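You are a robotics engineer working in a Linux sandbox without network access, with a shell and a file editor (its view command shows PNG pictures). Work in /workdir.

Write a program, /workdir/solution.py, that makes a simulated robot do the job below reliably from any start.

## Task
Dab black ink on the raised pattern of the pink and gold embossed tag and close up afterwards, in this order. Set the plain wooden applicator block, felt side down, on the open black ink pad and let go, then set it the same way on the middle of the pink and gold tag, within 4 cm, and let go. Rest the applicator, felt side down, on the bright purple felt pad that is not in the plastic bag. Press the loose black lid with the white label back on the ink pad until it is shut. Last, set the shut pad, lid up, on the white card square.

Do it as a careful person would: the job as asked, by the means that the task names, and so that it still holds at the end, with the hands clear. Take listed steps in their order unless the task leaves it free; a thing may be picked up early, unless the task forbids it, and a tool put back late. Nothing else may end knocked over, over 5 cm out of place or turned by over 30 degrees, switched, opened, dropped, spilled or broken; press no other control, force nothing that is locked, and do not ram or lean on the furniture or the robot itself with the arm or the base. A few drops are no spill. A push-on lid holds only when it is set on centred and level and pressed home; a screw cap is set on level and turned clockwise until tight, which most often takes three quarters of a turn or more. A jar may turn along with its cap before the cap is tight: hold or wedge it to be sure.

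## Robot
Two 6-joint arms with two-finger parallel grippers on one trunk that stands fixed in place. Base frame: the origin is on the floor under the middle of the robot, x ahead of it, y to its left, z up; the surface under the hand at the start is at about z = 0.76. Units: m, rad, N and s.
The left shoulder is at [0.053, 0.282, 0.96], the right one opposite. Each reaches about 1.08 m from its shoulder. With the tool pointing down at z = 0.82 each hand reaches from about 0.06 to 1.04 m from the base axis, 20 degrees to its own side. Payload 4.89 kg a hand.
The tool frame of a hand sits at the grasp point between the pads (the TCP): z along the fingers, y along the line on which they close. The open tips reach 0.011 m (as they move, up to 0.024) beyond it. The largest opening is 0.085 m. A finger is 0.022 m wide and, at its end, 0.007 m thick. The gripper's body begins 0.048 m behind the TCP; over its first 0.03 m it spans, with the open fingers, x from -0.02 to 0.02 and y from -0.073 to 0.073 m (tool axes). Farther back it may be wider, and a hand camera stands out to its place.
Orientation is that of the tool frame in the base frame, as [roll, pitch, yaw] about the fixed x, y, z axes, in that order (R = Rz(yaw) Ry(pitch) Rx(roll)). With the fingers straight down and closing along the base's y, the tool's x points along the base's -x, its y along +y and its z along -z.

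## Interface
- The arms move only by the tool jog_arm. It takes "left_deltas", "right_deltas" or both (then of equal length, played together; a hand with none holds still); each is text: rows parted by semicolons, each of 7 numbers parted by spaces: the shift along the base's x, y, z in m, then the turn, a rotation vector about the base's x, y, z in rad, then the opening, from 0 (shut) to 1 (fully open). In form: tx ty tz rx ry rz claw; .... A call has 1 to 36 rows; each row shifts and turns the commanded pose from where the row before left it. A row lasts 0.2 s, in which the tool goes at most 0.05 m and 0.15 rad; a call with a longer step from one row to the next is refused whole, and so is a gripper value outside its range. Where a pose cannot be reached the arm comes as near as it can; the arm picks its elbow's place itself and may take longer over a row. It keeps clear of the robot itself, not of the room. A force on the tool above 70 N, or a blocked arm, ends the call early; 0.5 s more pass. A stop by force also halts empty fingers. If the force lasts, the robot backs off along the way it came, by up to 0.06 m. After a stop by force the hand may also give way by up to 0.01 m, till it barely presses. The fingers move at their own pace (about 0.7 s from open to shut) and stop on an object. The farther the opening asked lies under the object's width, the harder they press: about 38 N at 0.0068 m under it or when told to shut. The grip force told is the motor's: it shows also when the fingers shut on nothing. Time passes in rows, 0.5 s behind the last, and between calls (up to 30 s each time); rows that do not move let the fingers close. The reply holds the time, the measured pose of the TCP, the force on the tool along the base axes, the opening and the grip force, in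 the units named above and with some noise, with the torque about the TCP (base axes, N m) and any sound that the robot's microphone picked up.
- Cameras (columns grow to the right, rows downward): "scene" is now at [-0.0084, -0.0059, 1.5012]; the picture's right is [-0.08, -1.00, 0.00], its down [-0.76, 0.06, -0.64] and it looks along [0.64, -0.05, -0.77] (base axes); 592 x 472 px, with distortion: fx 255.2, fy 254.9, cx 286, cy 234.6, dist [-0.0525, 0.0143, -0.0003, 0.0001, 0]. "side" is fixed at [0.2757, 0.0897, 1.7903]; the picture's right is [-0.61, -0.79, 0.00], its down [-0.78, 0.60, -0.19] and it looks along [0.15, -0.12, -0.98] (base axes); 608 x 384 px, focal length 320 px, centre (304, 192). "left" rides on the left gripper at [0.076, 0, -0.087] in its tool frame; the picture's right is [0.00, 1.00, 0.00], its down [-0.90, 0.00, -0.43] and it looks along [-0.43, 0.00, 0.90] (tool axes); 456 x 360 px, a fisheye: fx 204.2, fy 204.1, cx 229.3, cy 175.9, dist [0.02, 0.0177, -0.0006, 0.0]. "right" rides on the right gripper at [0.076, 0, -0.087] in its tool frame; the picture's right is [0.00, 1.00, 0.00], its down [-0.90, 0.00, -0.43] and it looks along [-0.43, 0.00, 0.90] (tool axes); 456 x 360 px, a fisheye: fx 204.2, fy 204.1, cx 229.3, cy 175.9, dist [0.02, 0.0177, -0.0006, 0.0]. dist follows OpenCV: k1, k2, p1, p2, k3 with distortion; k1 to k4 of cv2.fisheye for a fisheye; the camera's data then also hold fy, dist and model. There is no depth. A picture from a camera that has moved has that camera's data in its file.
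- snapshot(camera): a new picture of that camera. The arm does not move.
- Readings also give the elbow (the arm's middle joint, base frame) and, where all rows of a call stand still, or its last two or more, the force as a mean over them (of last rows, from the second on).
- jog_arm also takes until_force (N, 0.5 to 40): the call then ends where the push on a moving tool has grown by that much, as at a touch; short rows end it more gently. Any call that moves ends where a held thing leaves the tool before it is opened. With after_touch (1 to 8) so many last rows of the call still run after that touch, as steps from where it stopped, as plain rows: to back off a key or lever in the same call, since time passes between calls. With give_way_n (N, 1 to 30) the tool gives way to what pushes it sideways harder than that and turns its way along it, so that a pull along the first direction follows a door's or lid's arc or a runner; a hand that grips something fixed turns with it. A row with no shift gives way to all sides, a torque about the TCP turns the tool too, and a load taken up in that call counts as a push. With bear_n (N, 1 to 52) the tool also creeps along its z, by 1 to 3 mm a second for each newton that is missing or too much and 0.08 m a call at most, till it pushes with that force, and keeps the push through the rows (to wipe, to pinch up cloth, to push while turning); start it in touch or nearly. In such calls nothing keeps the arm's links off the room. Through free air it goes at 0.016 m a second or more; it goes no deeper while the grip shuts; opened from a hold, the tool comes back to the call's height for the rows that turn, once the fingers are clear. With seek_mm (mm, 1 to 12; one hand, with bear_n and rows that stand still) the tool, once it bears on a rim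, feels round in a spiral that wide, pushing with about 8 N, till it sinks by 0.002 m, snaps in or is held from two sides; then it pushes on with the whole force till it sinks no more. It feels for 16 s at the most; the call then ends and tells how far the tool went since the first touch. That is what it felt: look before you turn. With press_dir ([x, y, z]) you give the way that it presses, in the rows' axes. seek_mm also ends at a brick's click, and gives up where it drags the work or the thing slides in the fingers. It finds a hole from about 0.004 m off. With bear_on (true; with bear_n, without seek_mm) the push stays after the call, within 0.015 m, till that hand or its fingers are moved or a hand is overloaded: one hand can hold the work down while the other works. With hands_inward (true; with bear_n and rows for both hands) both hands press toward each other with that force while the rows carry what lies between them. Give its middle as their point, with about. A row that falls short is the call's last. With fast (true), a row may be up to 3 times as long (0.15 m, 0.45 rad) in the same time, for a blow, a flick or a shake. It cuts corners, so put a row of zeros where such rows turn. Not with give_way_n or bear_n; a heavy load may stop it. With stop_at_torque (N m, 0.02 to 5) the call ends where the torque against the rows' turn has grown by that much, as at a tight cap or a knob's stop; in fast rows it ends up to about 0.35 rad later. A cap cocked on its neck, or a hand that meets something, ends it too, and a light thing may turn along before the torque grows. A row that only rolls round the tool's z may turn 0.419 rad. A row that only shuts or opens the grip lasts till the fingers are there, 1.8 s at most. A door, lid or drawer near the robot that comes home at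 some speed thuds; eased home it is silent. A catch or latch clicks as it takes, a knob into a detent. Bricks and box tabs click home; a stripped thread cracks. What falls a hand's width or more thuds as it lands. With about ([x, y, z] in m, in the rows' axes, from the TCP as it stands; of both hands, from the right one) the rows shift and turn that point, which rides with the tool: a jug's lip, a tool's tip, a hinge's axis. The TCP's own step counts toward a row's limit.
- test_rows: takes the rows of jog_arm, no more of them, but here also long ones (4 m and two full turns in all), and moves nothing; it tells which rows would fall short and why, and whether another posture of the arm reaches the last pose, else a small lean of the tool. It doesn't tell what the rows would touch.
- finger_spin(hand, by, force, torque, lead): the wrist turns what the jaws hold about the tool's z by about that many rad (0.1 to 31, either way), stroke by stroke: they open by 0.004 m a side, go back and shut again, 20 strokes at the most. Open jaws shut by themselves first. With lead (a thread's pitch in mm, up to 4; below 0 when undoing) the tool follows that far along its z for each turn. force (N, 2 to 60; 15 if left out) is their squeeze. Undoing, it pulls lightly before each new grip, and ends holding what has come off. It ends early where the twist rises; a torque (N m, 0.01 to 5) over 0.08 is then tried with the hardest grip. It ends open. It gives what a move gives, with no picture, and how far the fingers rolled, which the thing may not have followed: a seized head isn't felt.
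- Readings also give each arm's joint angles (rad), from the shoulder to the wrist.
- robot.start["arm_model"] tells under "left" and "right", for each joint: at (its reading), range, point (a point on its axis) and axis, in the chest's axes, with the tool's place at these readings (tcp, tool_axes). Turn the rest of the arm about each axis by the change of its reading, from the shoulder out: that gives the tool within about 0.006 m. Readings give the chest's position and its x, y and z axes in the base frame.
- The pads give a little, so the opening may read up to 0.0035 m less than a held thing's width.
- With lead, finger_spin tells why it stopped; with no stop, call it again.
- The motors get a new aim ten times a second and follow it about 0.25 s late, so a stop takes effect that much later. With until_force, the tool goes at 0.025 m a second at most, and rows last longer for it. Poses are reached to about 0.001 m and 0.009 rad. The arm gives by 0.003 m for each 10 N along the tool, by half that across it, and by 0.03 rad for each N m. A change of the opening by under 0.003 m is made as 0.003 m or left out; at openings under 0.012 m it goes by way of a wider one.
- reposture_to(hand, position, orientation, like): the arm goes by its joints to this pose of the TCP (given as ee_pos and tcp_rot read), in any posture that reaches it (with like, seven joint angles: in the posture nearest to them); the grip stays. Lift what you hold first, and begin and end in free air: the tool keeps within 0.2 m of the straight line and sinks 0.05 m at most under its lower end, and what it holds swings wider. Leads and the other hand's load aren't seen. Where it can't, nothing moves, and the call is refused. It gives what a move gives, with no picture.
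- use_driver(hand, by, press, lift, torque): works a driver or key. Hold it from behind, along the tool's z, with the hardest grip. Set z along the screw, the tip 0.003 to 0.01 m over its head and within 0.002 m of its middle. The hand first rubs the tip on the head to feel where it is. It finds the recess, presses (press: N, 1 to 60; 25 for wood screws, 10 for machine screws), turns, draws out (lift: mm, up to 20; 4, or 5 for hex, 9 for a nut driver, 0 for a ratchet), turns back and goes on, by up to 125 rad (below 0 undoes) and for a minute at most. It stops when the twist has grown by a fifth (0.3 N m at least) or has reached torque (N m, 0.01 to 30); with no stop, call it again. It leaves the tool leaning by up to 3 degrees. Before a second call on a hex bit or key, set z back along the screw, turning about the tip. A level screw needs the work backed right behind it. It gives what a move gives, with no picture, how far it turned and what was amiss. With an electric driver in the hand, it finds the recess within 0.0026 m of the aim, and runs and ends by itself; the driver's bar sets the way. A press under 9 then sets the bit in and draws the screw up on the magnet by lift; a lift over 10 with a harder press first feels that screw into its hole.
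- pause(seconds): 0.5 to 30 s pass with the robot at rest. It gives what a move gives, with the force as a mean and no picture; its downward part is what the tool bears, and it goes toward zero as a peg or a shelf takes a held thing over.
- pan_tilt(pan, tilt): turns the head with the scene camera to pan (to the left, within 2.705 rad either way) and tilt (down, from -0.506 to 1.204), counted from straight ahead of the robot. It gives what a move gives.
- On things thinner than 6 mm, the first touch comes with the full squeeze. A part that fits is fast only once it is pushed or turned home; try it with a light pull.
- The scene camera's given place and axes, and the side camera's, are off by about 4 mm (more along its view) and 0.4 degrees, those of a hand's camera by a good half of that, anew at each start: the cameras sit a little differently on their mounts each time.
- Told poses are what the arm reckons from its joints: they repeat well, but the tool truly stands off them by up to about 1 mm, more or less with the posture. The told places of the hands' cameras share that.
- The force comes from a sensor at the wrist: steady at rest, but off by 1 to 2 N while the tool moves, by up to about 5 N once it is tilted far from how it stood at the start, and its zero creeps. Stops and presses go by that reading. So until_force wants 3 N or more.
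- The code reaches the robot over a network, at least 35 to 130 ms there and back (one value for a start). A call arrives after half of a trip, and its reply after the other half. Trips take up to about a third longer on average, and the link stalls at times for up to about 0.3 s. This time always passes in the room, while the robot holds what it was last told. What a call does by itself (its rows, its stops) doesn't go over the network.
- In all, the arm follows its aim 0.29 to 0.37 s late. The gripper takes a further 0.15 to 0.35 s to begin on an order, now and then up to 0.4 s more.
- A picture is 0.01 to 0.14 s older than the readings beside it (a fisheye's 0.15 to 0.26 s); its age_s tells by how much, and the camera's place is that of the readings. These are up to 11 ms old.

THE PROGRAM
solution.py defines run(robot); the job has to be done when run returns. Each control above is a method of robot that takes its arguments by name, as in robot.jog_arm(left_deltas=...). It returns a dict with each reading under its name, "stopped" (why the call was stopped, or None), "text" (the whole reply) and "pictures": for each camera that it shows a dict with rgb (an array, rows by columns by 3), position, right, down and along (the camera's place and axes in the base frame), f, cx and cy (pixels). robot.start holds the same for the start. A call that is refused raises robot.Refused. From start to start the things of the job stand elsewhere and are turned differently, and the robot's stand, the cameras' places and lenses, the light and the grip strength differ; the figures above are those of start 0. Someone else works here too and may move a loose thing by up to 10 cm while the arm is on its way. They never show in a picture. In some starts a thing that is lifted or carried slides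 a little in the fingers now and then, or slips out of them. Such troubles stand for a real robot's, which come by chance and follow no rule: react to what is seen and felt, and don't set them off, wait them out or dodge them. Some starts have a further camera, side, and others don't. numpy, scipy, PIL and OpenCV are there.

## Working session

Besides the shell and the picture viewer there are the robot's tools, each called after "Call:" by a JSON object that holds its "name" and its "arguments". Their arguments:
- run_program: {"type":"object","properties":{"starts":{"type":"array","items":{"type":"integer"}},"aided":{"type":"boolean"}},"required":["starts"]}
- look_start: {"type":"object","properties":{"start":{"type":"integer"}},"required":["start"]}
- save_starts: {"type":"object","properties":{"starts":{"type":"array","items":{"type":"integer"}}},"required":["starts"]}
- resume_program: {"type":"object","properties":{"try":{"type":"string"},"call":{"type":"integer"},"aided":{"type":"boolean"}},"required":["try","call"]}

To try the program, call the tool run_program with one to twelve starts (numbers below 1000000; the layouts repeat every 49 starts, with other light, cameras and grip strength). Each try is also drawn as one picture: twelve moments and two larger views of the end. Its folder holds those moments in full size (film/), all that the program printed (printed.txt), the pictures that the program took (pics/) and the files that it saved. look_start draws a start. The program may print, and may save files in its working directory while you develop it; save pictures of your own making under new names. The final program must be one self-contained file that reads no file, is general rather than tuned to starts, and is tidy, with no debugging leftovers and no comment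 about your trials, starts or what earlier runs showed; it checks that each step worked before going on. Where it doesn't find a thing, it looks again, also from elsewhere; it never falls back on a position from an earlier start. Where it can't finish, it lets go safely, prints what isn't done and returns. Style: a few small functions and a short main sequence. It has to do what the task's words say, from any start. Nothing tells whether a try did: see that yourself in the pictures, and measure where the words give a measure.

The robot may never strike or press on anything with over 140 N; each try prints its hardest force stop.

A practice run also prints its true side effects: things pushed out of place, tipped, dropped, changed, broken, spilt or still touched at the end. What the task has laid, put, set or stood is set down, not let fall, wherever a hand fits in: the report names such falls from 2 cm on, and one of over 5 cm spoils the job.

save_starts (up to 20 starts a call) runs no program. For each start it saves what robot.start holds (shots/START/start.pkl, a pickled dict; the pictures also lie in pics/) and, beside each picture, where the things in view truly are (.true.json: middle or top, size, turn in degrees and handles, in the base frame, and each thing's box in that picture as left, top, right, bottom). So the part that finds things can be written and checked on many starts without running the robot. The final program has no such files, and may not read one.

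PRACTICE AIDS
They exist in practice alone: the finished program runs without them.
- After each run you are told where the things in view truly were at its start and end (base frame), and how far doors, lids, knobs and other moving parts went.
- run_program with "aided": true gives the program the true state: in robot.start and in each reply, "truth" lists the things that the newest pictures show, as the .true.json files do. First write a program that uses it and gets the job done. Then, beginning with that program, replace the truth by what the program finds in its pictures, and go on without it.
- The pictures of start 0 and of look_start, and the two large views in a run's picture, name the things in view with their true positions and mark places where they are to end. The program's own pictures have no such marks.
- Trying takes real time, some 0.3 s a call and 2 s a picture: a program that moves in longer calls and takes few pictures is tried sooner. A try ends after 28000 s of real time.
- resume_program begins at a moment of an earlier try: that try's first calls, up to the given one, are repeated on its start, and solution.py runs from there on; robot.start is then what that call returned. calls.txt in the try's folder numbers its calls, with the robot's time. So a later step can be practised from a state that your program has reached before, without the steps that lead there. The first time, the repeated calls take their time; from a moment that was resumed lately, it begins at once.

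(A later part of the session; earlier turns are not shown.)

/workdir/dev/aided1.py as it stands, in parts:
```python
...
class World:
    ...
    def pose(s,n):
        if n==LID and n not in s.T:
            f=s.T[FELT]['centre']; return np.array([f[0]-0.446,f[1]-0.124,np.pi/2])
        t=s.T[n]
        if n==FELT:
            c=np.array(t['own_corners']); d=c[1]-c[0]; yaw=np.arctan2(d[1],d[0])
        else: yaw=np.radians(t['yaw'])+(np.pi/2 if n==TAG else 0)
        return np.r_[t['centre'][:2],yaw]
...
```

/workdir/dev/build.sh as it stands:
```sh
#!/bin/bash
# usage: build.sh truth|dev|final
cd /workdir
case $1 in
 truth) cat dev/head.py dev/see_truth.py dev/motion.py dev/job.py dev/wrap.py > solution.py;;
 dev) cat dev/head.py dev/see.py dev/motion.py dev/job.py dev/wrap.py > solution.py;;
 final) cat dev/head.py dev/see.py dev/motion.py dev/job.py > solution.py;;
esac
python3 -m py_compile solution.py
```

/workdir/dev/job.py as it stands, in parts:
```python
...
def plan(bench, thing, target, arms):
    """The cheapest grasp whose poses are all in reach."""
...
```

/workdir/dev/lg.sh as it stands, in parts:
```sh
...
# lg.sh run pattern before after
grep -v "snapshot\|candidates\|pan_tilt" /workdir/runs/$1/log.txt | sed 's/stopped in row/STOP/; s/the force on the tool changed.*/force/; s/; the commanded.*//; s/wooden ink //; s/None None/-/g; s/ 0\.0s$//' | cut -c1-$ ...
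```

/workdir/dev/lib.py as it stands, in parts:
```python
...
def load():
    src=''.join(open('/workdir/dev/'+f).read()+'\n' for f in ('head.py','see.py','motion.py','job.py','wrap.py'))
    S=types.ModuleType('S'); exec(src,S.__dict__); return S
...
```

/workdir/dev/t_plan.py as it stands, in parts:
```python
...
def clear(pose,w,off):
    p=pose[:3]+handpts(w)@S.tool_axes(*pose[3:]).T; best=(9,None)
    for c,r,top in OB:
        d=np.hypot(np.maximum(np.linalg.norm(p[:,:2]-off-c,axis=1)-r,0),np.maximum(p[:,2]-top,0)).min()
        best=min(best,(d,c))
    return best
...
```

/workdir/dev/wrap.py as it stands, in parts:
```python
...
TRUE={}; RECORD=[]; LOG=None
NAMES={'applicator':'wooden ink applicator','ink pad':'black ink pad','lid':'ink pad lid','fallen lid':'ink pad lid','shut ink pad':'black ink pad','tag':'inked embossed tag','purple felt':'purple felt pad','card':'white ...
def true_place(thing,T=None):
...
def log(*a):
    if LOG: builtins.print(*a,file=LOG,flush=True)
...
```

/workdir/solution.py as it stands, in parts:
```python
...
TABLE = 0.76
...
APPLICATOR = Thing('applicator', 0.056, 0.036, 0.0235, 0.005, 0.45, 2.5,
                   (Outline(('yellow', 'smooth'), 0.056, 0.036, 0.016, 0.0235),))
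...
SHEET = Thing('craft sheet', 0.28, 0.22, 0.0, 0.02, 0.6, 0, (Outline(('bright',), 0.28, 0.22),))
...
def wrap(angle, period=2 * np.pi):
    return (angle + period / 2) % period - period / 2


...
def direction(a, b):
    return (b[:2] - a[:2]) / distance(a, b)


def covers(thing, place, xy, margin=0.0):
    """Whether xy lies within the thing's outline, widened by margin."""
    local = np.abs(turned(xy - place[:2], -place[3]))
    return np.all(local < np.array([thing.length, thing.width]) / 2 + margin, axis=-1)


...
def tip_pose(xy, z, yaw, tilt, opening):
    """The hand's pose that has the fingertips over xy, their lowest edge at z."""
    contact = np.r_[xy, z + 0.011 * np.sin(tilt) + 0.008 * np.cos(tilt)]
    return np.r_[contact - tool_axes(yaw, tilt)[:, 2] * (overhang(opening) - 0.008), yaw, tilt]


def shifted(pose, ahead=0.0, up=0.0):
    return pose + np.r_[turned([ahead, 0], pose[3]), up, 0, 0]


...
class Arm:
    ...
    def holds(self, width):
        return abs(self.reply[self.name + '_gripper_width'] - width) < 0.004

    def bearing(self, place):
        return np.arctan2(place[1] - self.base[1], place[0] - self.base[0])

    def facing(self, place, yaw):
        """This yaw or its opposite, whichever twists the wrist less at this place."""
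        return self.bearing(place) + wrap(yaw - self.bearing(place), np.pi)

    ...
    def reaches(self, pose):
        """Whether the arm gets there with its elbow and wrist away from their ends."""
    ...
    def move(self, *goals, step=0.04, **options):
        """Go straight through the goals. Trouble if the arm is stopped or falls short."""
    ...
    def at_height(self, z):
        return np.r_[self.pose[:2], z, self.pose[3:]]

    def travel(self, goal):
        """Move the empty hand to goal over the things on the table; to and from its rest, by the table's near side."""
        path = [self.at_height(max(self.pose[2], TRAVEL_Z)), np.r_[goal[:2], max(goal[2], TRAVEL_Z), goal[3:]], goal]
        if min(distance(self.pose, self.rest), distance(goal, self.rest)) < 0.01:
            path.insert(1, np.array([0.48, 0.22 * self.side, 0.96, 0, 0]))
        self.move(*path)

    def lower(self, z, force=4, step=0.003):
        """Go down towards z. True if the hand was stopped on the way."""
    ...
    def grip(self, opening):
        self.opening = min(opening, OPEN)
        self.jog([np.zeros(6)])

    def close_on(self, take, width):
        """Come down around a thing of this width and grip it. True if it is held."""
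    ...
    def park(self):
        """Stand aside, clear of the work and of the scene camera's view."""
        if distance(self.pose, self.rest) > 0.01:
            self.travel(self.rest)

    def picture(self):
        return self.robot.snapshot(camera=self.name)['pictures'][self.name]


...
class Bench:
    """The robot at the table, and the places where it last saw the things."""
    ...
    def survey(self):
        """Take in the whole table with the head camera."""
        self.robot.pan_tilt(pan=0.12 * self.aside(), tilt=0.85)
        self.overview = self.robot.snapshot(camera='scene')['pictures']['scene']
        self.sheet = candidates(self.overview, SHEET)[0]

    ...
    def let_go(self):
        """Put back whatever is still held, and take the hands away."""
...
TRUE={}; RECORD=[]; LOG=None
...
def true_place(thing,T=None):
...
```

```bash
cd /workdir/dev; f(){ grep -v "snapshot\|candidates\|pan_tilt" ../runs/$1/log.txt | sed 's/stopped in row/STOP/; s/the force on the tool changed.*/force/; s/; the commanded.*//; s/wooden ink //; s/None None/-/' | cut -c1-160; }; f 045_start225 | sed -n '/^13 /,/^31 /p'; echo ....; f 045_start225 | grep -B3 -A12 "confirm purple"; echo; f 045_start231 | grep -B7 -A2 PRINT; echo; f 045_start232 | grep -B14 -A2 PRINT
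```

```text
13 l 4  t 34.8 [0.6725, 0.1433, 0.821] [-55.7  -0. ] [0.1, 0.1, -0.3] 0.0505
14 l 6 5 t 36.7 [0.6724, 0.1429, 0.7915] [-55.7   0.1] [0.2, -0.1, 0.2] 0.0505
15 l 1  t 38.9 [0.6723, 0.1429, 0.7912] [-55.7   0.1] [0.1, -0.2, 0.4] 0.0359
16 l 8  t 41.1 [0.6725, 0.143, 0.8057] [-55.7   0.1] [0.2, -0.2, -0.7] 0.0359
   MOVED applicator [0.673, 0.141, 0.773] 124.0 -> [0.673, 0.141, 0.788] 124.0 0 None
   MOVED stained craft sheet [0.748, 0.075, 0.761] None -> [0.747, 0.075, 0.765] - 0.779
17 r 22  t 47.3 [0.6881, 0.0502, 0.8116] [64.5 34.4] [0.2, 2.1, -0.7] 0.0
18 r 18 4 t 51.0 [0.6884, 0.0504, 0.7867] [64.5 34.4] [-0.3, 2.5, 0.4] 0.0 STOP 16 (right hand): force
   MOVED speckled grey felt pad [0.825, 0.195, 0.762] None -> [0.826, 0.196, 0.765] - 0.769
   MOVED black felt pad [0.843, 0.158, 0.762] None -> [0.844, 0.159, 0.766] - 0.77
19 r 2  t 52.1 [0.6884, 0.0504, 0.7865] [64.6 34.6] [-1.4, 2.2, 5.5] 0.0
20 l 36  t 60.0 [0.6649, 0.1752, 0.8172] [-55.7   0.1] [0.0, -0.4, -0.6] 0.0359
   MOVED applicator [0.673, 0.141, 0.788] 124.0 -> [0.666, 0.174, 0.799] 124.0 0 None
   MOVED stained craft sheet [0.747, 0.076, 0.765] None -> [0.749, 0.073, 0.766] - 0.789
   MOVED speckled grey felt pad [0.826, 0.196, 0.764] None -> [0.831, 0.193, 0.767] - 0.774
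   MOVED black felt pad [0.844, 0.159, 0.766] None -> [0.85, 0.151, 0.764] - 0.767
21 l 36  t 68.0 [0.6568, 0.209, 0.8256] [-55.7   0.1] [0.3, 0.2, -0.5] 0.0359
   MOVED applicator [0.666, 0.174, 0.799] 124.0 -> [0.657, 0.207, 0.808] 124.0 0 None
   MOVED stained craft sheet [0.749, 0.073, 0.766] None -> [0.748, 0.074, 0.761] - 0.771
   MOVED speckled grey felt pad [0.831, 0.193, 0.767] None -> [0.83, 0.194, 0.762] - 0.763
22 l 2  t 69.1 [0.6567, 0.2111, 0.8255] [-55.7   0.1] [0.6, 0.3, -0.5] 0.0359
23 r 23  t 74.4 [0.3593, -0.5195, 0.9996] [0.1 0.1] [-0.1, 0.4, 0.0] 0.0
24 l 20  t 79.1 [0.6373, -0.2609, 0.8263] [-86.8  -0. ] [0.1, 0.5, -0.3] 0.0359
   MOVED applicator [0.657, 0.209, 0.808] 124.0 -> [0.637, -0.263, 0.809] 93.0 0 None
   confirm ink pad [0.6354, -0.2333, 0.76, 1.624] true [0.636, -0.233, 0.76, 1.623] err 0.7 mm 0.0 deg 0.1s
26 l 2  t 80.3 [0.6355, -0.2338, 0.8255] [-86.9   0.1] [-0.2, 0.4, -0.7] 0.0359
   MOVED applicator [0.637, -0.263, 0.808] 93.0 -> [0.635, -0.236, 0.808] 93.0 0 None
   MOVED black felt pad [0.85, 0.151, 0.764] None -> [0.849, 0.153, 0.762] - 0.762
27 l 5 3.5 t 82.0 [0.6356, -0.2336, 0.8118] [-86.8   0.1] [-0.2, -0.3, -0.1] 0.0359
   MOVED applicator [0.635, -0.236, 0.808] 93.0 -> [0.635, -0.236, 0.794] 93.0 0 None
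28 l 19 3.5 t 84.9 [0.6352, -0.2335, 0.8042] [-86.8   0.1] [0.1, 0.0, 0.5] 0.0359 STOP 12 (left hand): force
   MOVED applicator [0.635, -0.236, 0.794] 93.0 -> [0.635, -0.236, 0.787] 93.0 0 None
29 l 1  t 86.2 [0.6352, -0.2335, 0.8042] [-86.8   0.1] [0.3, -0.2, 0.1] 0.05
30 l 2  t 87.3 [0.6352, -0.2335, 0.8438] [-86.8   0.1] [0.0, 0.1, -0.6] 0.05
31 l 3  t 88.6 [0.6365, -0.2531, 0.8797] [-86.8   0.1] [0.4, 0.2, -0.1] 0.0848
....
55 l 1  t 138.0 [0.4298, 0.348, 0.7941] [ 4.5 10.2] [0.4, -0.4, 0.0] 0.0359
56 l 26  t 143.9 [0.9313, 0.0561, 0.8273] [-51.5  10.4] [0.6, 0.2, -0.6] 0.0359
   MOVED applicator [0.434, 0.348, 0.771] -176.0 -> [0.933, 0.052, 0.805] 128.0 0 None
   confirm purple felt [0.9169, 0.0731, 0.76, 2.2386] true [0.916, 0.074, 0.76, -0.842] err 1.3 mm -3.5 deg 0.1s
58 l 2  t 145.1 [0.9151, 0.075, 0.8271] [-51.5  10.4] [0.0, 0.4, -0.8] 0.0359
   MOVED applicator [0.933, 0.052, 0.805] 128.0 -> [0.917, 0.072, 0.805] 128.0 0 None
59 l 10 3.5 t 147.8 [0.9149, 0.0754, 0.8] [-51.5  10.4] [0.0, 0.2, -0.2] 0.0359
   MOVED applicator [0.917, 0.072, 0.805] 128.0 -> [0.917, 0.072, 0.778] 128.0 0 None
60 l 19 3.5 t 150.4 [0.9148, 0.0751, 0.7933] [-51.5  10.4] [0.6, 0.0, 1.1] 0.0359 STOP 10 (left hand): force
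   MOVED applicator [0.917, 0.072, 0.778] 128.0 -> [0.917, 0.072, 0.771] 128.0 0 None
   MOVED purple felt pad [0.916, 0.074, 0.761] None -> [0.933, 0.086, 0.761] - 0.761
61 l 1  t 151.7 [0.9148, 0.0751, 0.7933] [-51.5  10.4] [0.2, 0.3, -0.2] 0.05
62 l 2  t 152.8 [0.9148, 0.0752, 0.833] [-51.5  10.4] [-0.2, 0.4, -0.5] 0.05
63 l 4  t 154.4 [0.9204, 0.0687, 0.8806] [-51.5   7. ] [-0.3, 0.1, -0.3] 0.0853
   recognise applicator [0.9143, 0.0724, 0.762, 2.2299] true [0.916, 0.071, 0.757, 2.234] err 2.3 mm -0.2 deg 0.4s
   recognise purple felt None true [0.933, 0.086, 0.76, -1.166]  0.2s

78 l 5 3.5 t 194.1 [0.6349, -0.1775, 0.8013] [-80.6  -0.3] [-0.9, 0.1, 0.0] 0.066
   MOVED ink pad lid [0.636, -0.179, 0.796] -81.0 -> [0.635, -0.179, 0.783] -81.0 1 None
79 l 20 3.5 t 196.9 [0.635, -0.1777, 0.7945] [-80.6  -0. ] [0.0, 0.1, 1.1] 0.066 STOP 11 (left hand): force
   MOVED ink pad lid [0.635, -0.179, 0.783] -81.0 -> [0.636, -0.179, 0.776] -81.0 1 None
80 l 35 25 t 204.6 [0.6361, -0.1786, 0.7837] [-80.6   0.3] [-2.1, 1.6, 24.3] 0.066 heard: snap
81 l 1  t 206.8 [0.6361, -0.1786, 0.7839] [-80.6   0.3] [0.2, -0.1, 0.6] 0.08
82 l 2  t 208.0 [0.6355, -0.1777, 0.8102] [-80.6  -0.1] [-0.5, 0.2, 0.2] 0.08
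PRINT Could not shut the ink pad: the left hand fell short
83 l 23  t 213.4 [0.3592, 0.5202, 0.9994] [-0.1 -0.1] [0.0, -0.5, 0.9] 0.08
86 l 23  t 220.5 [0.6226, -0.2124, 0.8801] [-46.6  -0.2] [0.6, -0.4, 0.7] 0.0853

18 l 2  t 48.1 [0.807, 0.19, 0.7867] [-64.7  34.4] [-1.1, 0.7, 7.3] 0.0
19 r 36  t 56.1 [0.7828, 0.0616, 0.8091] [67.2 -0. ] [0.6, -0.5, -0.7] 0.0559
   MOVED applicator [0.792, 0.1, 0.788] 157.0 -> [0.785, 0.065, 0.794] 157.0 0 None
   MOVED stained craft sheet [0.752, 0.123, 0.766] None -> [0.751, 0.123, 0.76] - 0.763
20 r 36  t 64.0 [0.7748, 0.0271, 0.8141] [67.2 -0. ] [-0.4, 0.9, -1.0] 0.0559
   MOVED applicator [0.785, 0.065, 0.794] 157.0 -> [0.776, 0.031, 0.799] 157.0 0 None
21 r 36  t 72.0 [0.7665, -0.0063, 0.8174] [67.2 -0. ] [0.6, 0.4, -0.5] 0.0559
   MOVED applicator [0.776, 0.031, 0.799] 157.0 -> [0.768, -0.003, 0.802] 157.0 0 None
22 r 25  t 77.7 [0.761, -0.0304, 0.8223] [67.2 -0. ] [-0.2, -0.6, -0.8] 0.0559
   MOVED applicator [0.768, -0.003, 0.802] 157.0 -> [0.763, -0.027, 0.807] 157.0 0 None
23 l 23  t 83.1 [0.36, 0.5197, 0.9999] [-0.2 -0. ] [-0.6, -0.6, 0.0] 0.0
24 r 12  t 86.2 [0.5692, -0.2003, 0.8224] [98.4  0.2] [0.2, -0.3, -1.0] 0.0559
   MOVED applicator [0.763, -0.027, 0.807] 157.0 -> [0.569, -0.196, 0.807] -172.0 0 None
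   confirm ink pad None true [0.575, -0.221, 0.76, -3.002]  0.1s
PRINT Could not set the applicator on the ink pad: the ink pad has moved
26 r 16  t 90.3 [0.7904, 0.096, 0.8227] [67.2 -0.1] [0.6, -1.2, -0.1] 0.0559
   MOVED applicator [0.568, -0.196, 0.807] -172.0 -> [0.792, 0.1, 0.808] 157.0 0 None
```

```bash
cd /workdir/dev; f(){ grep -v "snapshot\|candidates\|pan_tilt" ../runs/$1/log.txt | sed 's/stopped in row/STOP/; s/the force on the tool changed.*/force/; s/; the commanded.*//; s/wooden ink //; s/None None/-/' | cut -c1-150; }; f 045_start232 | sed -n '/^26 /,/^46 /p' | grep -v "recognise\|PLAN"; echo; grep -h "short\|reach" ../runs/0[2-4]*/log.txt | grep -v PRINT | cut -c1-250 | head -5; cat > slides.py <<'EOF'
import glob,re,sys
for f in sorted(sum((glob.glob('/workdir/runs/%s*/log.txt'%a) for a in sys.argv[1:]),[])):
    L=open(f).read().split('\n'); out=[];on=False
    for l in L:
        if 'PLAN applicator ink pad' in l and '[[' in l: on=True; plan=l
        if not on: continue
        m=re.match(r'(\d+) [lr] (\d+) ',l)
        if m: cur=m.groups()
        if 'MOVED stained' in l: out.append('%s/%s:%s'%(*cur,l.split()[-1][2:]))
        if 'confirm' in l: break
    if on: print(f.split('/')[-2],plan.split()[4:6],' '.join(out))
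EOF
python3 slides.py 023 024 025 038 042 045
```

```text
26 r 16  t 90.3 [0.7904, 0.096, 0.8227] [67.2 -0.1] [0.6, -1.2, -0.1] 0.0559
   MOVED applicator [0.568, -0.196, 0.807] -172.0 -> [0.792, 0.1, 0.808] 157.0 0 None
27 r 15 4 t 93.7 [0.7907, 0.0956, 0.7882] [67.2 -0.1] [-0.3, -0.8, 0.6] 0.0559 STOP 13 (right hand): force
   MOVED applicator [0.792, 0.1, 0.808] 157.0 -> [0.792, 0.099, 0.773] 157.0 0 None
28 r 1  t 95.2 [0.7906, 0.0956, 0.7882] [67.2 -0.1] [-0.3, -0.7, -0.1] 0.0699
29 r 2  t 96.3 [0.7908, 0.0958, 0.8279] [67.2 -0.1] [0.1, 0.1, -0.2] 0.0699
30 r 24  t 101.9 [0.3592, -0.5205, 1.0001] [ 0.1 -0. ] [0.6, 0.1, -0.4] 0.0699
33 l 21  t 110.7 [0.8022, 0.0698, 0.8794] [-23.4  -0. ] [0.3, 0.6, 0.3] 0.0853
35 l 21  t 116.5 [0.3597, 0.5191, 0.9991] [-0.   0.1] [-0.6, -0.3, 0.0] 0.0853
36 r 15  t 120.6 [0.6109, -0.2358, 0.88] [21.5 -0.1] [0.6, -0.2, 0.1] 0.0853
38 r 12  t 124.2 [0.8241, 0.093, 0.8804] [67.4  6.7] [-0.4, -1.0, -0.4] 0.0853
40 r 4  t 126.7 [0.7939, 0.0943, 0.8181] [68.4 -0.2] [0.3, -1.3, 0.6] 0.0699
41 r 6 5 t 128.6 [0.7938, 0.0944, 0.788] [68.4 -0.2] [0.3, 0.4, -0.7] 0.0699
42 r 1  t 130.7 [0.7938, 0.0944, 0.7881] [68.4 -0.2] [0.5, 0.3, -0.5] 0.0559
   MOVED applicator [0.792, 0.099, 0.774] 157.0 -> [0.796, 0.098, 0.773] 158.0 0 None
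43 r 8  t 133.0 [0.7938, 0.094, 0.8028] [68.4 -0.2] [0.6, 0.9, -0.7] 0.0559
   MOVED applicator [0.796, 0.098, 0.773] 158.0 -> [0.796, 0.098, 0.788] 158.0 0 None
44 l 22  t 138.9 [0.8104, 0.1876, 0.8117] [-64.8  34.4] [-0.9, 1.0, 0.7] 0.0
45 l 18 4 t 142.5 [0.8104, 0.1879, 0.7869] [-64.8  34.4] [-0.8, 0.5, 2.3] 0.0 STOP 15 (left hand): force
46 l 2  t 143.7 [0.8103, 0.188, 0.7867] [-64.9  34.5] [-1.4, 0.7, 7.0] 0.0

13 l 12  t 37.0 [0.9302, 0.1095, 0.8795] [41.2  5.2] [-0.4, -0.1, -0.2] 0.0504 left hand out of reach, approached as far as the arm can: row 10 (row 10: joint 3 at its end (1 is at the shoulder); short by 0.00
023_start100 ['left', '0.056'] 15/1:763 16/8:779 21/36:763
023_start71 ['left', '0.056'] 16/8:778 20/36:76
023_start98 ['right', '0.036'] 
025_start147 ['right', '0.036'] 
025_start150 ['left', '0.036'] 20/8:778 24/36:76
025_start153 ['left', '0.036'] 16/8:779 20/36:762
025_start154 ['right', '0.036'] 
025_start155 ['right', '0.036'] 15/8:778 20/36:76
025_start158 ['right', '0.056'] 15/8:781
038_start153 ['left', '0.036'] 16/8:779 20/36:761
038_start201 ['left', '0.036'] 16/8:779 20/36:766
038_start203 ['right', '0.036'] 
038_start204 ['right', '0.036'] 15/8:778 20/36:761
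038_start205 ['left', '0.036'] 16/8:779 20/36:786 21/36:761
038_start207 ['right', '0.056'] 15/8:781
038_start208 ['right', '0.056'] 15/8:779 20/36:761
038_start209 ['right', '0.056'] 15/8:78 20/36:761
042_start211 ['right', '0.036'] 
042_start212 ['right', '0.056'] 15/8:778 19/36:763
042_start215 ['right', '0.036'] 16/8:779 20/36:768
042_start216 ['right', '0.056'] 15/8:778 19/36:76
042_start217 ['right', '0.056'] 
042_start219 ['right', '0.056'] 
045_start224 ['right', '0.036'] 15/8:78 19/36:784 20/36:765
045_start225 ['left', '0.036'] 16/8:779 20/36:789 21/36:771
045_start227 ['left', '0.036'] 14/8:778 18/36:768 32/8:783 36/36:761
045_start228 ['left', '0.036'] 15/1:763 16/8:779 20/36:76
045_start229 ['right', '0.036'] 15/8:781 20/36:76
045_start230 ['left', '0.036'] 16/8:781 21/36:76
045_start231 ['right', '0.036'] 15/8:778 19/36:76
045_start232 ['right', '0.056'] 14/1:763 15/8:778 19/36:763
045_start233 ['left', '0.036'] 16/8:779 20/36:76
```

```bash
cd /workdir/dev; cat > exp_loop.py <<'EOF'

import os
FE, AP, SH = 'used brown applicator felt', 'wooden ink applicator', 'stained craft sheet'
_log = log
def log(*a):
    if a and a[0] == 'X': _log(*a)
def job(robot):
    rng = np.random.default_rng(int.from_bytes(os.urandom(4), 'little'))
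    bench = Bench(robot); bench.let_go(); bench.survey()
    arm, pin = bench.left, bench.right
    sheet = true_place(SHEET); spot = sheet[:2] + [-0.05, 0.0]
    def grasp(z=TABLE):
        p = true_place(APPLICATOR)
        q = arm.facing(p, p[3]); w = 0.036
        if abs(q - arm.bearing(p)) > 1.0: q = arm.facing(p, p[3] + np.pi / 2); w = 0.056
        return tip_pose(p[:2], z + 0.008, q, 0, w), w
    take, w = grasp()
    if not arm.reaches(take) or covers(SHEET, sheet, take[:2], 0.04): log('X', 'skip'); return
    arm.close_on(take, w); arm.move(shifted(take, up=0.035))
    pp = tip_pose(spot + [0.02, -0.085], TABLE, 1.13, 0.6, 0)
    pin.opening = 0; pin.travel(shifted(pp, up=0.025)); pin.lower(pp[2] - 0.01, step=0.002); pin.move(shifted(pin.pose, up=-0.003), step=0.002)
    arm.move(np.r_[spot + [-0.02, 0.04], take[2] + 0.05, -0.5, 0]); pin.picture()
    log('X', 'felt seen', FE in TRUE)
    def gap():
        return np.subtract(TRUE[FE]['centre'], TRUE[AP]['centre'])
    def lost():
        g = gap(); return abs(np.linalg.norm(g) - 0.0118) > 0.004
    t0 = time.time()
    for cycle in range(CYCLES):
        xy = spot + rng.uniform(-0.015, 0.015, 2)
        arm.move(np.r_[xy, take[2] + DROP, rng.uniform(-1.2, 0.8), 0], step=0.03)
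        arm.grip(w + 0.014)
        if lost() or abs(TRUE[AP].get('tilt') or 0) > 10: log('X', 'lost in drop', gap(), TRUE[AP].get('tilt')); break
        p = true_place(APPLICATOR); yaw = arm.pose[3] + wrap(p[3] - arm.pose[3], np.pi / 2)
        take = tip_pose(p[:2], TABLE + 0.008, yaw, 0, w)
        arm.move(np.r_[take[:2], arm.pose[2], take[3:]], take, step=0.02); arm.grip(w - 0.008)
        if not arm.holds(w): log('X', 'missed'); break
        arm.move(shifted(take, up=0.007), step=0.002)
        if TRUE[SH]['top_z'] < 0.768:
            log('X', 'free', TRUE[SH]['top_z']); arm.move(shifted(take, up=0.03)); continue
        name = rng.choice(list(VARIANTS)); way = direction(pp, take); tops = []
        try:
            for stage in VARIANTS[name](arm, take, way):
                tops.append(round((TRUE[SH]['top_z'] - TABLE) * 1e3))
                if lost() or (tops[-1] < 6 and stage): break
        except Trouble as t:
            log('X', 'trouble', name, str(t)[:80]); break
        arm.move(arm.at_height(max(arm.pose[2], take[2] + 0.03)), step=0.01)
        stuck = TRUE[SH]['top_z'] > 0.78
        log('X', 'RESULT', name, 'LOST' if lost() else 'STUCK' if stuck else 'ok', tops, round(np.degrees(wrap(p[3] - np.arctan2(*way[::-1]), np.pi))), round(time.time() - t0), TRUE[FE]['centre'] if lost() else '', np.round(take[:2], 3) if lost() else '')
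        if lost():
            f = TRUE[FE]; fy = np.radians(f['yaw']); a = true_place(APPLICATOR)
            arm.move(np.r_[np.array(f['centre'][:2]) + arm.pose[:2] - a[:2], arm.pose[2], arm.pose[3] + wrap(fy - a[3], np.pi), 0])
            for F in (4, 12, 25):
                arm.lower(take[2] - 0.02, force=F, step=0.001); arm.move(shifted(take, up=0.01)[[2]].tolist() and arm.at_height(take[2] + 0.01), step=0.003)
                log('X', 'repress', F, np.round(gap(), 3), TRUE[SH]['top_z'])
                if not lost(): break
            if lost(): break
    arm.move(arm.at_height(0.86)); arm.lower(0.77); arm.grip(0.07); arm.park(); pin.park()
    robot.pan_tilt(pan=0.0, tilt=-0.4); robot.snapshot(camera='scene'); arm.picture(); pin.picture(); TRUE.clear()

def straight(stages, step=0.001):
    def go(arm, take, way):
        for k, (far, up) in enumerate(stages):
            arm.move(take + np.r_[far * way, up, 0, 0], step=step if k else 0.002); yield k
    return go
CYCLES, DROP = 30, 0.03
VARIANTS = {'base': straight([(0, .015), (.02, .0183), (.04, .0217), (.06, .025), (.08, .027), (.1, .028), (.13, .03)])}
EOF
./build.sh dev; cat exp_loop.py >> ../solution.py; python3 - <<'EOF'
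import glob,json
import numpy as np
for n in range(49):
    f=glob.glob('/workdir/shots/%d/pics/*scene*.true.json'%n)
    if not f: continue
    T=json.load(open(f[0])); T=T if isinstance(T,list) else T.get('things',T)
    d={t['name']:t for t in T}
    a=d.get('wooden ink applicator'); s=d.get('stained craft sheet')
    if a and s: 
        o=np.subtract(a['centre'],s['centre'])[:2]
        if (abs(o[0])>.19 or abs(o[1])>.16) and a['centre'][0]<.85: print(n,a['centre'][:2],np.round(o,2),end=' | ')
EOF
```

```text
18 [0.641, -0.096] [-0.06 -0.27] | 
```

```bash
cd /workdir/dev; ls ../shots | head -3; ls ../shots/0 ../shots/0/pics; python3 - <<'EOF'
import glob,json
import numpy as np
for n in range(49):
    d={}
    for f in glob.glob('/workdir/shots/%d/**/*.true.json'%n,recursive=True):
        T=json.load(open(f)); T=T if isinstance(T,list) else T.get('things',T)
        d.update({t['name']:t for t in T})
    a=d.get('wooden ink applicator'); s=d.get('stained craft sheet')
    if a and s: 
        o=np.subtract(a['centre'],s['centre'])[:2]
        print(n,a['centre'][:2],np.round(o,2).tolist(),end=' | ')
EOF
```

```text
0
1
10
../shots/0:
pics
start.pkl

../shots/0/pics:
000_left.json
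000_left.png
000_left.true.json
000_right.json
000_right.png
000_right.true.json
000_scene.json
000_scene.png
000_scene.true.json
000_side.json
000_side.png
000_side.true.json
0 [0.812, 0.012] [0.11, -0.11] | 1 [0.937, 0.068] [0.24, -0.06] | 2 [0.702, 0.139] [0.0, 0.01] | 4 [0.912, 0.069] [0.21, -0.06] | 7 [0.638, 0.003] [-0.11, -0.12] | 8 [0.724, 0.075] [-0.02, -0.1] | 9 [0.801, 0.137] [0.05, 0.01] | 11 [0.602, 0.141] [-0.15, -0.03] | 12 [0.712, 0.058] [0.01, -0.07] | 13 [0.744, 0.057] [-0.0, -0.07] | 14 [0.93, 0.041] [0.23, -0.08] | 15 [0.635, 0.073] [-0.16, -0.05] | 16 [0.686, 0.058] [-0.06, -0.07] | 17 [0.976, -0.056] [0.28, -0.13] | 18 [0.641, -0.096] [-0.06, -0.27] | 21 [0.772, -0.009] [0.02, -0.13] | 22 [0.766, 0.245] [-0.03, 0.12] | 24 [0.747, 0.042] [-0.05, -0.08] | 27 [0.835, -0.047] [0.09, -0.12] | 28 [0.761, 0.106] [0.01, -0.02] | 30 [0.986, 0.068] [0.24, -0.01] | 34 [0.691, 0.156] [-0.06, 0.03] | 36 [0.789, 0.101] [0.04, -0.02] | 38 [0.933, 0.11] [0.24, -0.02] | 42 [0.803, 0.129] [0.06, 0.0] | 44 [0.824, 0.074] [0.08, -0.05] | 45 [0.744, 0.307] [-0.05, 0.13] | 47 [0.814, 0.044] [0.02, -0.03] | 
```

Call:
{"name": "run_program", "arguments": {"starts": [4918], "aided": true}}

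```text
start 4918: the program crashed; ended at 23 s after 9 calls; force stops 0; side effects: applicator is still touched; picture: runs/046_start4918/film.png
truly, at the start (base frame, m): wooden ink applicator middle [0.641, -0.096, 0.773], turned -173.0 degrees; black ink pad middle [0.528, -0.112, 0.768], turned -32.0 degrees; inked embossed tag middle [0.419, 0.369, 0.761], turned 5.0 degrees; purple felt pad middle [0.866, 0.174, 0.761], its own corners [[0.841, 0.181, 0.761], [0.866, 0.153, 0.761], [0.886, 0.163, 0.761], [0.868, 0.197, 0.761]], 100% lying open; white mount board square middle [0.322, -0.096, 0.761], turned -71.0 degrees; fluted lid middle [0.621, 0.389, 0.78], turned -120.0 degrees; embossing powder jar middle [0.621, 0.389, 0.771], turned -120.0 degrees; press lever middle [0.818, -0.335, 0.997], turned to -0.0 degrees (shut 0.0, open 80.0); upper die middle [0.762, -0.335, 0.848], slid to -0.0 (shut 0.0, open 0.038); lamp head middle [0.735, 0.448, 1.303], turned to -0.0 degrees (shut -30.0, open 30.0); foil tape roll middle [0.706, 0.447, 0.768], turned -90.0 degrees; green felt pad middle [0.744, 0.385, 0.77], its own corners [[0.723, 0.395, 0.766], [0.739, 0.363, 0.771], [0.764, 0.373, 0.774], [0.751, 0.407, 0.77]], 100% lying open; embossing press middle [0.77, -0.335, 0.837], turned -90.0 degrees; clean felt pad middle [0.745, 0.377, 0.763], its own corners [[0.735, 0.398, 0.762], [0.721, 0.376, 0.764], [0.755, 0.357, 0.765], [0.77, 0.378, 0.762]], 100% lying open; clean felt pad middle [0.752, 0.379, 0.767], its own corners [[0.742, 0.393, 0.764], [0.739, 0.364, 0.766], [0.762, 0.364, 0.769], [0.767, 0.394, 0.769]], 100% lying open; stained craft sheet middle [0.698, 0.175, 0.76], its own corners [[0.552, 0.276, 0.76], [0.566,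 0.056, 0.76], [0.844, 0.074, 0.76], [0.83, 0.294, 0.76]], 100% lying open
truly, at the end (base frame, m): wooden ink applicator middle [0.642, -0.094, 0.808], turned -173.0 degrees; black ink pad middle [0.528, -0.112, 0.768], turned -32.0 degrees; inked embossed tag middle [0.419, 0.369, 0.761], turned 5.0 degrees; purple felt pad middle [0.866, 0.174, 0.761], its own corners [[0.841, 0.181, 0.761], [0.866, 0.153, 0.761], [0.886, 0.163, 0.761], [0.868, 0.197, 0.761]], 100% lying open; white mount board square middle [0.322, -0.096, 0.761], turned -71.0 degrees; embossed silver tag middle [0.755, -0.049, 0.761], turned -82.0 degrees; smooth foil tag middle [0.78, -0.161, 0.761], turned -94.0 degrees; ink pad lid middle [0.42, 0.05, 0.766], turned -90.0 degrees; upper die middle [0.762, -0.335, 0.848], slid to -0.0 (shut 0.0, open 0.038); embossing press middle [0.77, -0.335, 0.837], turned -90.0 degrees; stained craft sheet middle [0.698, 0.175, 0.76], its own corners [[0.552, 0.276, 0.76], [0.566, 0.056, 0.76], [0.844, 0.074, 0.76], [0.83, 0.294, 0.76]], 100% lying open; press lever middle [0.818, -0.335, 0.997], turned to -0.0 degrees (shut 0.0, open 80.0); heat tool middle [0.985, -0.138, 0.784], turned -90.0 degrees; black felt pad middle [0.794, 0.258, 0.762], its own corners [[0.775, 0.273, 0.762], [0.775, 0.245, 0.762], [0.811, 0.242, 0.762], [0.817, 0.272, 0.762]], 100% lying open; heat tool cord middle [0.99, -0.315, 0.765]; speckled grey felt pad middle [0.776, 0.295, 0.762], its own corners [[0.753, 0.311, 0.761], [0.754, 0.282, 0.762], [0.798, 0.28, 0.762], [0.798, 0.308, 0.761]], 100% lying open
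truly, parts that move: press lever turns from 0 (shut) to 80 (open) degrees: -0 at the start, -0 to -0 on the way, -0 at the end; upper die slides from 0 (shut) to 38 (open) mm: -0 at the start, -0 to -0 on the way, -0 at the end; lamp head turns from -30 (shut) to 30 (open) degrees: -0 at the start, -0 to -0 on the way, -0 at the end
Traceback (most recent call last):
  File "solution.py", line 802, in run
    job(spy)
    ~~~^^^^^
  File "solution.py", line 829, in job
    pin.opening = 0; pin.travel(shifted(pp, up=0.025)); pin.lower(pp[2] - 0.01, step=0.002); pin.move(shifted(pin.pose, up=-0.003), step=0.002)
                     ~~~~~~~~~~^^^^^^^^^^^^^^^^^^^^^^^
  File "solution.py", line 375, in travel
    self.move(*path)
    ~~~~~~~~~^^^^^^^
  File "solution.py", line 365, in move
    raise Trouble(self.reply['stopped'] or 'the %s hand fell short' % self.name)
<run_path>.Trouble: the right hand fell short
```

```bash
cd /workdir/runs; cat 046*/log.txt | cut -c1-200
```

```text
(no output)
```

```bash
cd /workdir/dev; python3 - <<'EOF'
s=open('exp_loop.py').read()
s=s.replace("arm.move(shifted(take, up=0.035))\n","arm.move(shifted(take, up=0.05), np.r_[spot + [-0.02, 0.04], take[2] + 0.05, -0.5, 0])\n")
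s=s.replace("    arm.move(np.r_[spot + [-0.02, 0.04], take[2] + 0.05, -0.5, 0]); pin.picture()","    pin.picture()")
s=s.replace("rng.uniform(-1.2, 0.8)","rng.uniform(-1.3, 0.1)")
s=s.replace("def job(robot):","def job(robot):\n    try: loop(robot)\n    except Trouble as t: log('X', 'TROUBLE', t)\n    TRUE.clear()\ndef loop(robot):")
open('exp_loop.py','w').write(s)
EOF
./build.sh dev; cat exp_loop.py >> ../solution.py
```

```text
(no output)
```

Call:
{"name": "run_program", "arguments": {"starts": [4918], "aided": true}}

```text
start 4918: the program crashed; ended at 34 s after 14 calls; force stops 0; side effects: craft sheet is still touched; picture: runs/047_start4918/film.png
truly, at the start (base frame, m): wooden ink applicator middle [0.641, -0.096, 0.773], turned -173.0 degrees; black ink pad middle [0.528, -0.112, 0.768], turned -32.0 degrees; inked embossed tag middle [0.419, 0.369, 0.761], turned 5.0 degrees; purple felt pad middle [0.866, 0.174, 0.761], its own corners [[0.841, 0.181, 0.761], [0.866, 0.153, 0.761], [0.886, 0.163, 0.761], [0.868, 0.197, 0.761]], 100% lying open; white mount board square middle [0.322, -0.096, 0.761], turned -71.0 degrees; fluted lid middle [0.621, 0.389, 0.78], turned -120.0 degrees; embossing powder jar middle [0.621, 0.389, 0.771], turned -120.0 degrees; press lever middle [0.818, -0.335, 0.997], turned to -0.0 degrees (shut 0.0, open 80.0); upper die middle [0.762, -0.335, 0.848], slid to -0.0 (shut 0.0, open 0.038); lamp head middle [0.735, 0.448, 1.303], turned to -0.0 degrees (shut -30.0, open 30.0); foil tape roll middle [0.706, 0.447, 0.768], turned -90.0 degrees; green felt pad middle [0.744, 0.385, 0.77], its own corners [[0.723, 0.395, 0.766], [0.739, 0.363, 0.771], [0.764, 0.373, 0.774], [0.751, 0.407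, 0.77]], 100% lying open; embossing press middle [0.77, -0.335, 0.837], turned -90.0 degrees; clean felt pad middle [0.745, 0.377, 0.763], its own corners [[0.735, 0.398, 0.762], [0.721, 0.376, 0.764], [0.755, 0.357, 0.765], [0.77, 0.378, 0.762]], 100% lying open; clean felt pad middle [0.752, 0.379, 0.767], its own corners [[0.742, 0.393, 0.764], [0.739, 0.364, 0.766], [0.762, 0.364, 0.769], [0.767, 0.394, 0.769]], 100% lying open; stained craft sheet middle [0.698, 0.175, 0.76], its own corners [[0.552, 0.276, 0.76], [0.566, 0.056, 0.76], [0.844, 0.074, 0.76], [0.83, 0.294, 0.76]], 100% lying open
truly, at the end (base frame, m): wooden ink applicator middle [0.651, 0.186, 0.774], turned 137.0 degrees; black ink pad middle [0.528, -0.112, 0.768], turned -32.0 degrees; inked embossed tag middle [0.419, 0.369, 0.761], turned 5.0 degrees; purple felt pad middle [0.866, 0.174, 0.761], its own corners [[0.841, 0.181, 0.761], [0.866, 0.153, 0.761], [0.886, 0.163, 0.761], [0.868, 0.197, 0.761]], 100% lying open; white mount board square middle [0.322, -0.096, 0.761], turned -71.0 degrees; applicator's hook tape middle [0.651, 0.186, 0.764], turned 137.0 degrees; used brown applicator felt middle [0.651, 0.186, 0.762], turned 137.0 degrees; stained craft sheet middle [0.698, 0.175, 0.76], its own corners [[0.552, 0.276, 0.76], [0.566, 0.056, 0.76], [0.845, 0.075, 0.76], [0.83, 0.295, 0.76]], 100% lying open; embossed silver tag middle [0.755, -0.049, 0.761], turned -82.0 degrees; black felt pad middle [0.794, 0.258, 0.762], its own corners [[0.775, 0.274, 0.762], [0.775, 0.245, 0.762], [0.811, 0.242, 0.762], [0.817, 0.272, 0.762]], 100% lying open; speckled grey felt pad middle [0.776, 0.295, 0.762], its own corners [[0.753, 0.311, 0.761], [0.754, 0.282, 0.762], [0.798, 0.28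, 0.762], [0.798, 0.308, 0.761]], 100% lying open; fluted lid middle [0.621, 0.389, 0.78], turned -120.0 degrees; embossing powder jar middle [0.621, 0.389, 0.771], turned -120.0 degrees; green felt pad middle [0.744, 0.385, 0.77], its own corners [[0.723, 0.395, 0.766], [0.739, 0.363, 0.771], [0.764, 0.373, 0.774], [0.751, 0.407, 0.77]], 100% lying open; bottle cap middle [0.861, 0.289, 0.814], turned -86.0 degrees; blue ink bottle middle [0.861, 0.289, 0.792], turned -86.0 degrees
truly, parts that move: press lever turns from 0 (shut) to 80 (open) degrees: -0 at the start, -0 to -0 on the way, -0 at the end; upper die slides from 0 (shut) to 38 (open) mm: -0 at the start, -0 to -0 on the way, -0 at the end; lamp head turns from -30 (shut) to 30 (open) degrees: -0 at the start, -0 to -0 on the way, -0 at the end
Traceback (most recent call last):
  File "solution.py", line 802, in run
    job(spy)
    ~~~^^^^^
  File "solution.py", line 816, in job
    try: loop(robot)
         ~~~~^^^^^^^
  File "solution.py", line 845, in loop
    if lost() or abs(TRUE[AP].get('tilt') or 0) > 10: log('X', 'lost in drop', gap(), TRUE[AP].get('tilt')); break
       ~~~~^^
  File "solution.py", line 839, in lost
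    g = gap(); return abs(np.linalg.norm(g) - 0.0118) > 0.004
  File "solution.py", line 837, in gap
    return np.subtract(TRUE[FE]['centre'], TRUE[AP]['centre'])
                       ~~~~^^^^
KeyError: 'used brown applicator felt'
```

```bash
cd /workdir/runs; cat 047*/log.txt | cut -c1-200
```

```text
X felt seen False
```

```bash
cd /workdir/dev; python3 - <<'EOF'
s=open('exp_loop.py').read()
s=s.replace("    pin.picture()\n    log('X', 'felt seen', FE in TRUE)\n","")
s=s.replace("        arm.grip(w + 0.014)\n","""        arm.grip(w + 0.014)
        for cam in ('right', 'left', 'scene'):
            if not {FE, AP, SH} <= {t['name'] for t in arm.reply['truth']}:
                robot.snapshot(camera=cam); arm.grip(w + 0.014); log('X', 'snap', cam)
""")
s=s.replace("except Trouble as t: log('X', 'TROUBLE', t)","except (Trouble, KeyError) as t: log('X', 'TROUBLE', t)")
open('exp_loop.py','w').write(s)
EOF
./build.sh dev; cat exp_loop.py >> ../solution.py
```

```text
(no output)
```

Call:
{"name": "run_program", "arguments": {"starts": [4918], "aided": true}}

```text
start 4918: the program ran to its end; ended at 308 s after 202 calls; force stops 0; side effects: none; picture: runs/048_start4918/film.png
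truly, at the start (base frame, m): wooden ink applicator middle [0.641, -0.096, 0.773], turned -173.0 degrees; black ink pad middle [0.528, -0.112, 0.768], turned -32.0 degrees; inked embossed tag middle [0.419, 0.369, 0.761], turned 5.0 degrees; purple felt pad middle [0.866, 0.174, 0.761], its own corners [[0.841, 0.181, 0.761], [0.866, 0.153, 0.761], [0.886, 0.163, 0.761], [0.868, 0.197, 0.761]], 100% lying open; white mount board square middle [0.322, -0.096, 0.761], turned -71.0 degrees; fluted lid middle [0.621, 0.389, 0.78], turned -120.0 degrees; embossing powder jar middle [0.621, 0.389, 0.771], turned -120.0 degrees; press lever middle [0.818, -0.335, 0.997], turned to -0.0 degrees (shut 0.0, open 80.0); upper die middle [0.762, -0.335, 0.848], slid to -0.0 (shut 0.0, open 0.038); lamp head middle [0.735, 0.448, 1.303], turned to -0.0 degrees (shut -30.0, open 30.0); foil tape roll middle [0.706, 0.447, 0.768], turned -90.0 degrees; green felt pad middle [0.744, 0.385, 0.77], its own corners [[0.723, 0.395, 0.766], [0.739, 0.363, 0.771], [0.764, 0.373, 0.774], [0.751, 0.407, 0.77]], 100% lying open; embossing press middle [0.77, -0.335, 0.837], turned -90.0 degrees; clean felt pad middle [0.745, 0.377, 0.763], its own corners [[0.735, 0.398, 0.762], [0.721, 0.376, 0.764], [0.755, 0.357, 0.765], [0.77, 0.378, 0.762]], 100% lying open; clean felt pad middle [0.752, 0.379, 0.767], its own corners [[0.742, 0.393, 0.764], [0.739, 0.364, 0.766], [0.762, 0.364, 0.769], [0.767, 0.394, 0.769]], 100% lying open; stained craft sheet middle [0.698, 0.175, 0.76], its own corners [[0.552, 0.276, 0.76], [0.566, 0.056, 0.76], [0.844, 0.074, 0.76], [0.83, 0.294, 0.76]], 100% lying open
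truly, at the end (base frame, m): wooden ink applicator middle [0.645, 0.171, 0.774], turned 179.0 degrees; black ink pad middle [0.528, -0.112, 0.768], turned -32.0 degrees; inked embossed tag middle [0.419, 0.369, 0.761], turned 5.0 degrees; purple felt pad middle [0.866, 0.174, 0.761], its own corners [[0.841, 0.181, 0.761], [0.866, 0.153, 0.761], [0.886, 0.163, 0.761], [0.868, 0.197, 0.761]], 100% lying open; white mount board square middle [0.322, -0.096, 0.761], turned -71.0 degrees; fluted lid middle [0.621, 0.389, 0.78], turned -120.0 degrees; embossing powder jar middle [0.621, 0.389, 0.771], turned -120.0 degrees; foil tape roll middle [0.706, 0.447, 0.768], turned -90.0 degrees
truly, parts that move: press lever turns from 0 (shut) to 80 (open) degrees: -0 at the start, -0 to -0 on the way, -0 at the end; upper die slides from 0 (shut) to 38 (open) mm: -0 at the start, -0 to -0 on the way, -0 at the end; lamp head turns from -30 (shut) to 30 (open) degrees: -0 at the start, -0 to -0 on the way, -0 at the end
```

```bash
cd /workdir/runs; cat 048*/log.txt | cut -c1-200
```

```text
X snap right
X free 0.76
X free 0.76
X free 0.76
X free 0.76
X free 0.76
X free 0.76
X free 0.76
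X free 0.76
X free 0.76
X free 0.76
X free 0.76
X free 0.76
X free 0.76
X free 0.76
X free 0.76
X free 0.76
X free 0.76
X free 0.76
X free 0.76
X free 0.76
X free 0.76
X free 0.76
X free 0.76
X free 0.76
X free 0.76
X free 0.76
X free 0.76
X free 0.76
X free 0.76
X free 0.76
```

```bash
cd /workdir/dev; python3 - <<'EOF'
s=open('exp_loop.py').read()
s=s.replace("""        arm.move(np.r_[xy, take[2] + DROP, rng.uniform(-1.3, 0.1), 0], step=0.03)
        arm.grip(w + 0.014)
""","""        how = HOW[cycle % len(HOW)]; yaw = rng.uniform(-1.3, 0.1)
        if how == 'high':
            arm.move(np.r_[xy, take[2] + 0.07, yaw, 0], step=0.03); arm.grip(w + 0.014)
        elif how == 'tilt':
            arm.move(np.r_[xy, take[2] + 0.035, yaw, 0.25], step=0.03); arm.grip(w + 0.014)
        elif how == 'throw':
            arm.move(np.r_[xy + [0, 0.1], take[2] + 0.035, yaw, 0], step=0.03); arm.opening = w + 0.014
            arm.move(np.r_[xy - [0, 0.0], take[2] + 0.035, yaw, 0], step=0.03)
        elif how == 'press':
            arm.move(np.r_[xy, take[2] + 0.02, yaw, 0], step=0.03); arm.lower(take[2] - 0.02, force=20); arm.grip(w + 0.014); arm.move(shifted(arm.pose, up=0.03))
        elif how == 'edge':
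            arm.move(np.r_[xy, take[2] + 0.02, yaw, 0.2], step=0.03); arm.lower(take[2] - 0.02, force=8); arm.grip(w + 0.014); arm.move(shifted(arm.pose, up=0.03))
        elif how == 'rub':
            arm.move(np.r_[xy, take[2] + 0.02, yaw, 0], step=0.03); arm.move(np.r_[xy, take[2] - 0.001, yaw, 0], np.r_[xy + [0, 0.015], take[2] - 0.001, yaw, 0], step=0.01); arm.grip(w + 0.014); arm.move(shifted(arm.pose, up=0.03))
""")
s=s.replace("log('X', 'free', TRUE[SH]['top_z'])","log('X', 'free', how, round(time.time() - t0))")
s=s.replace("log('X', 'RESULT', name,","log('X', 'RESULT', how, name,")
s=s.replace("CYCLES, DROP = 30, 0.03","CYCLES, HOW = 12, ['high', 'tilt', 'press', 'edge', 'rub', 'throw']")
open('exp_loop.py','w').write(s)
EOF
./build.sh dev; cat exp_loop.py >> ../solution.py
```

```text
(no output)
```

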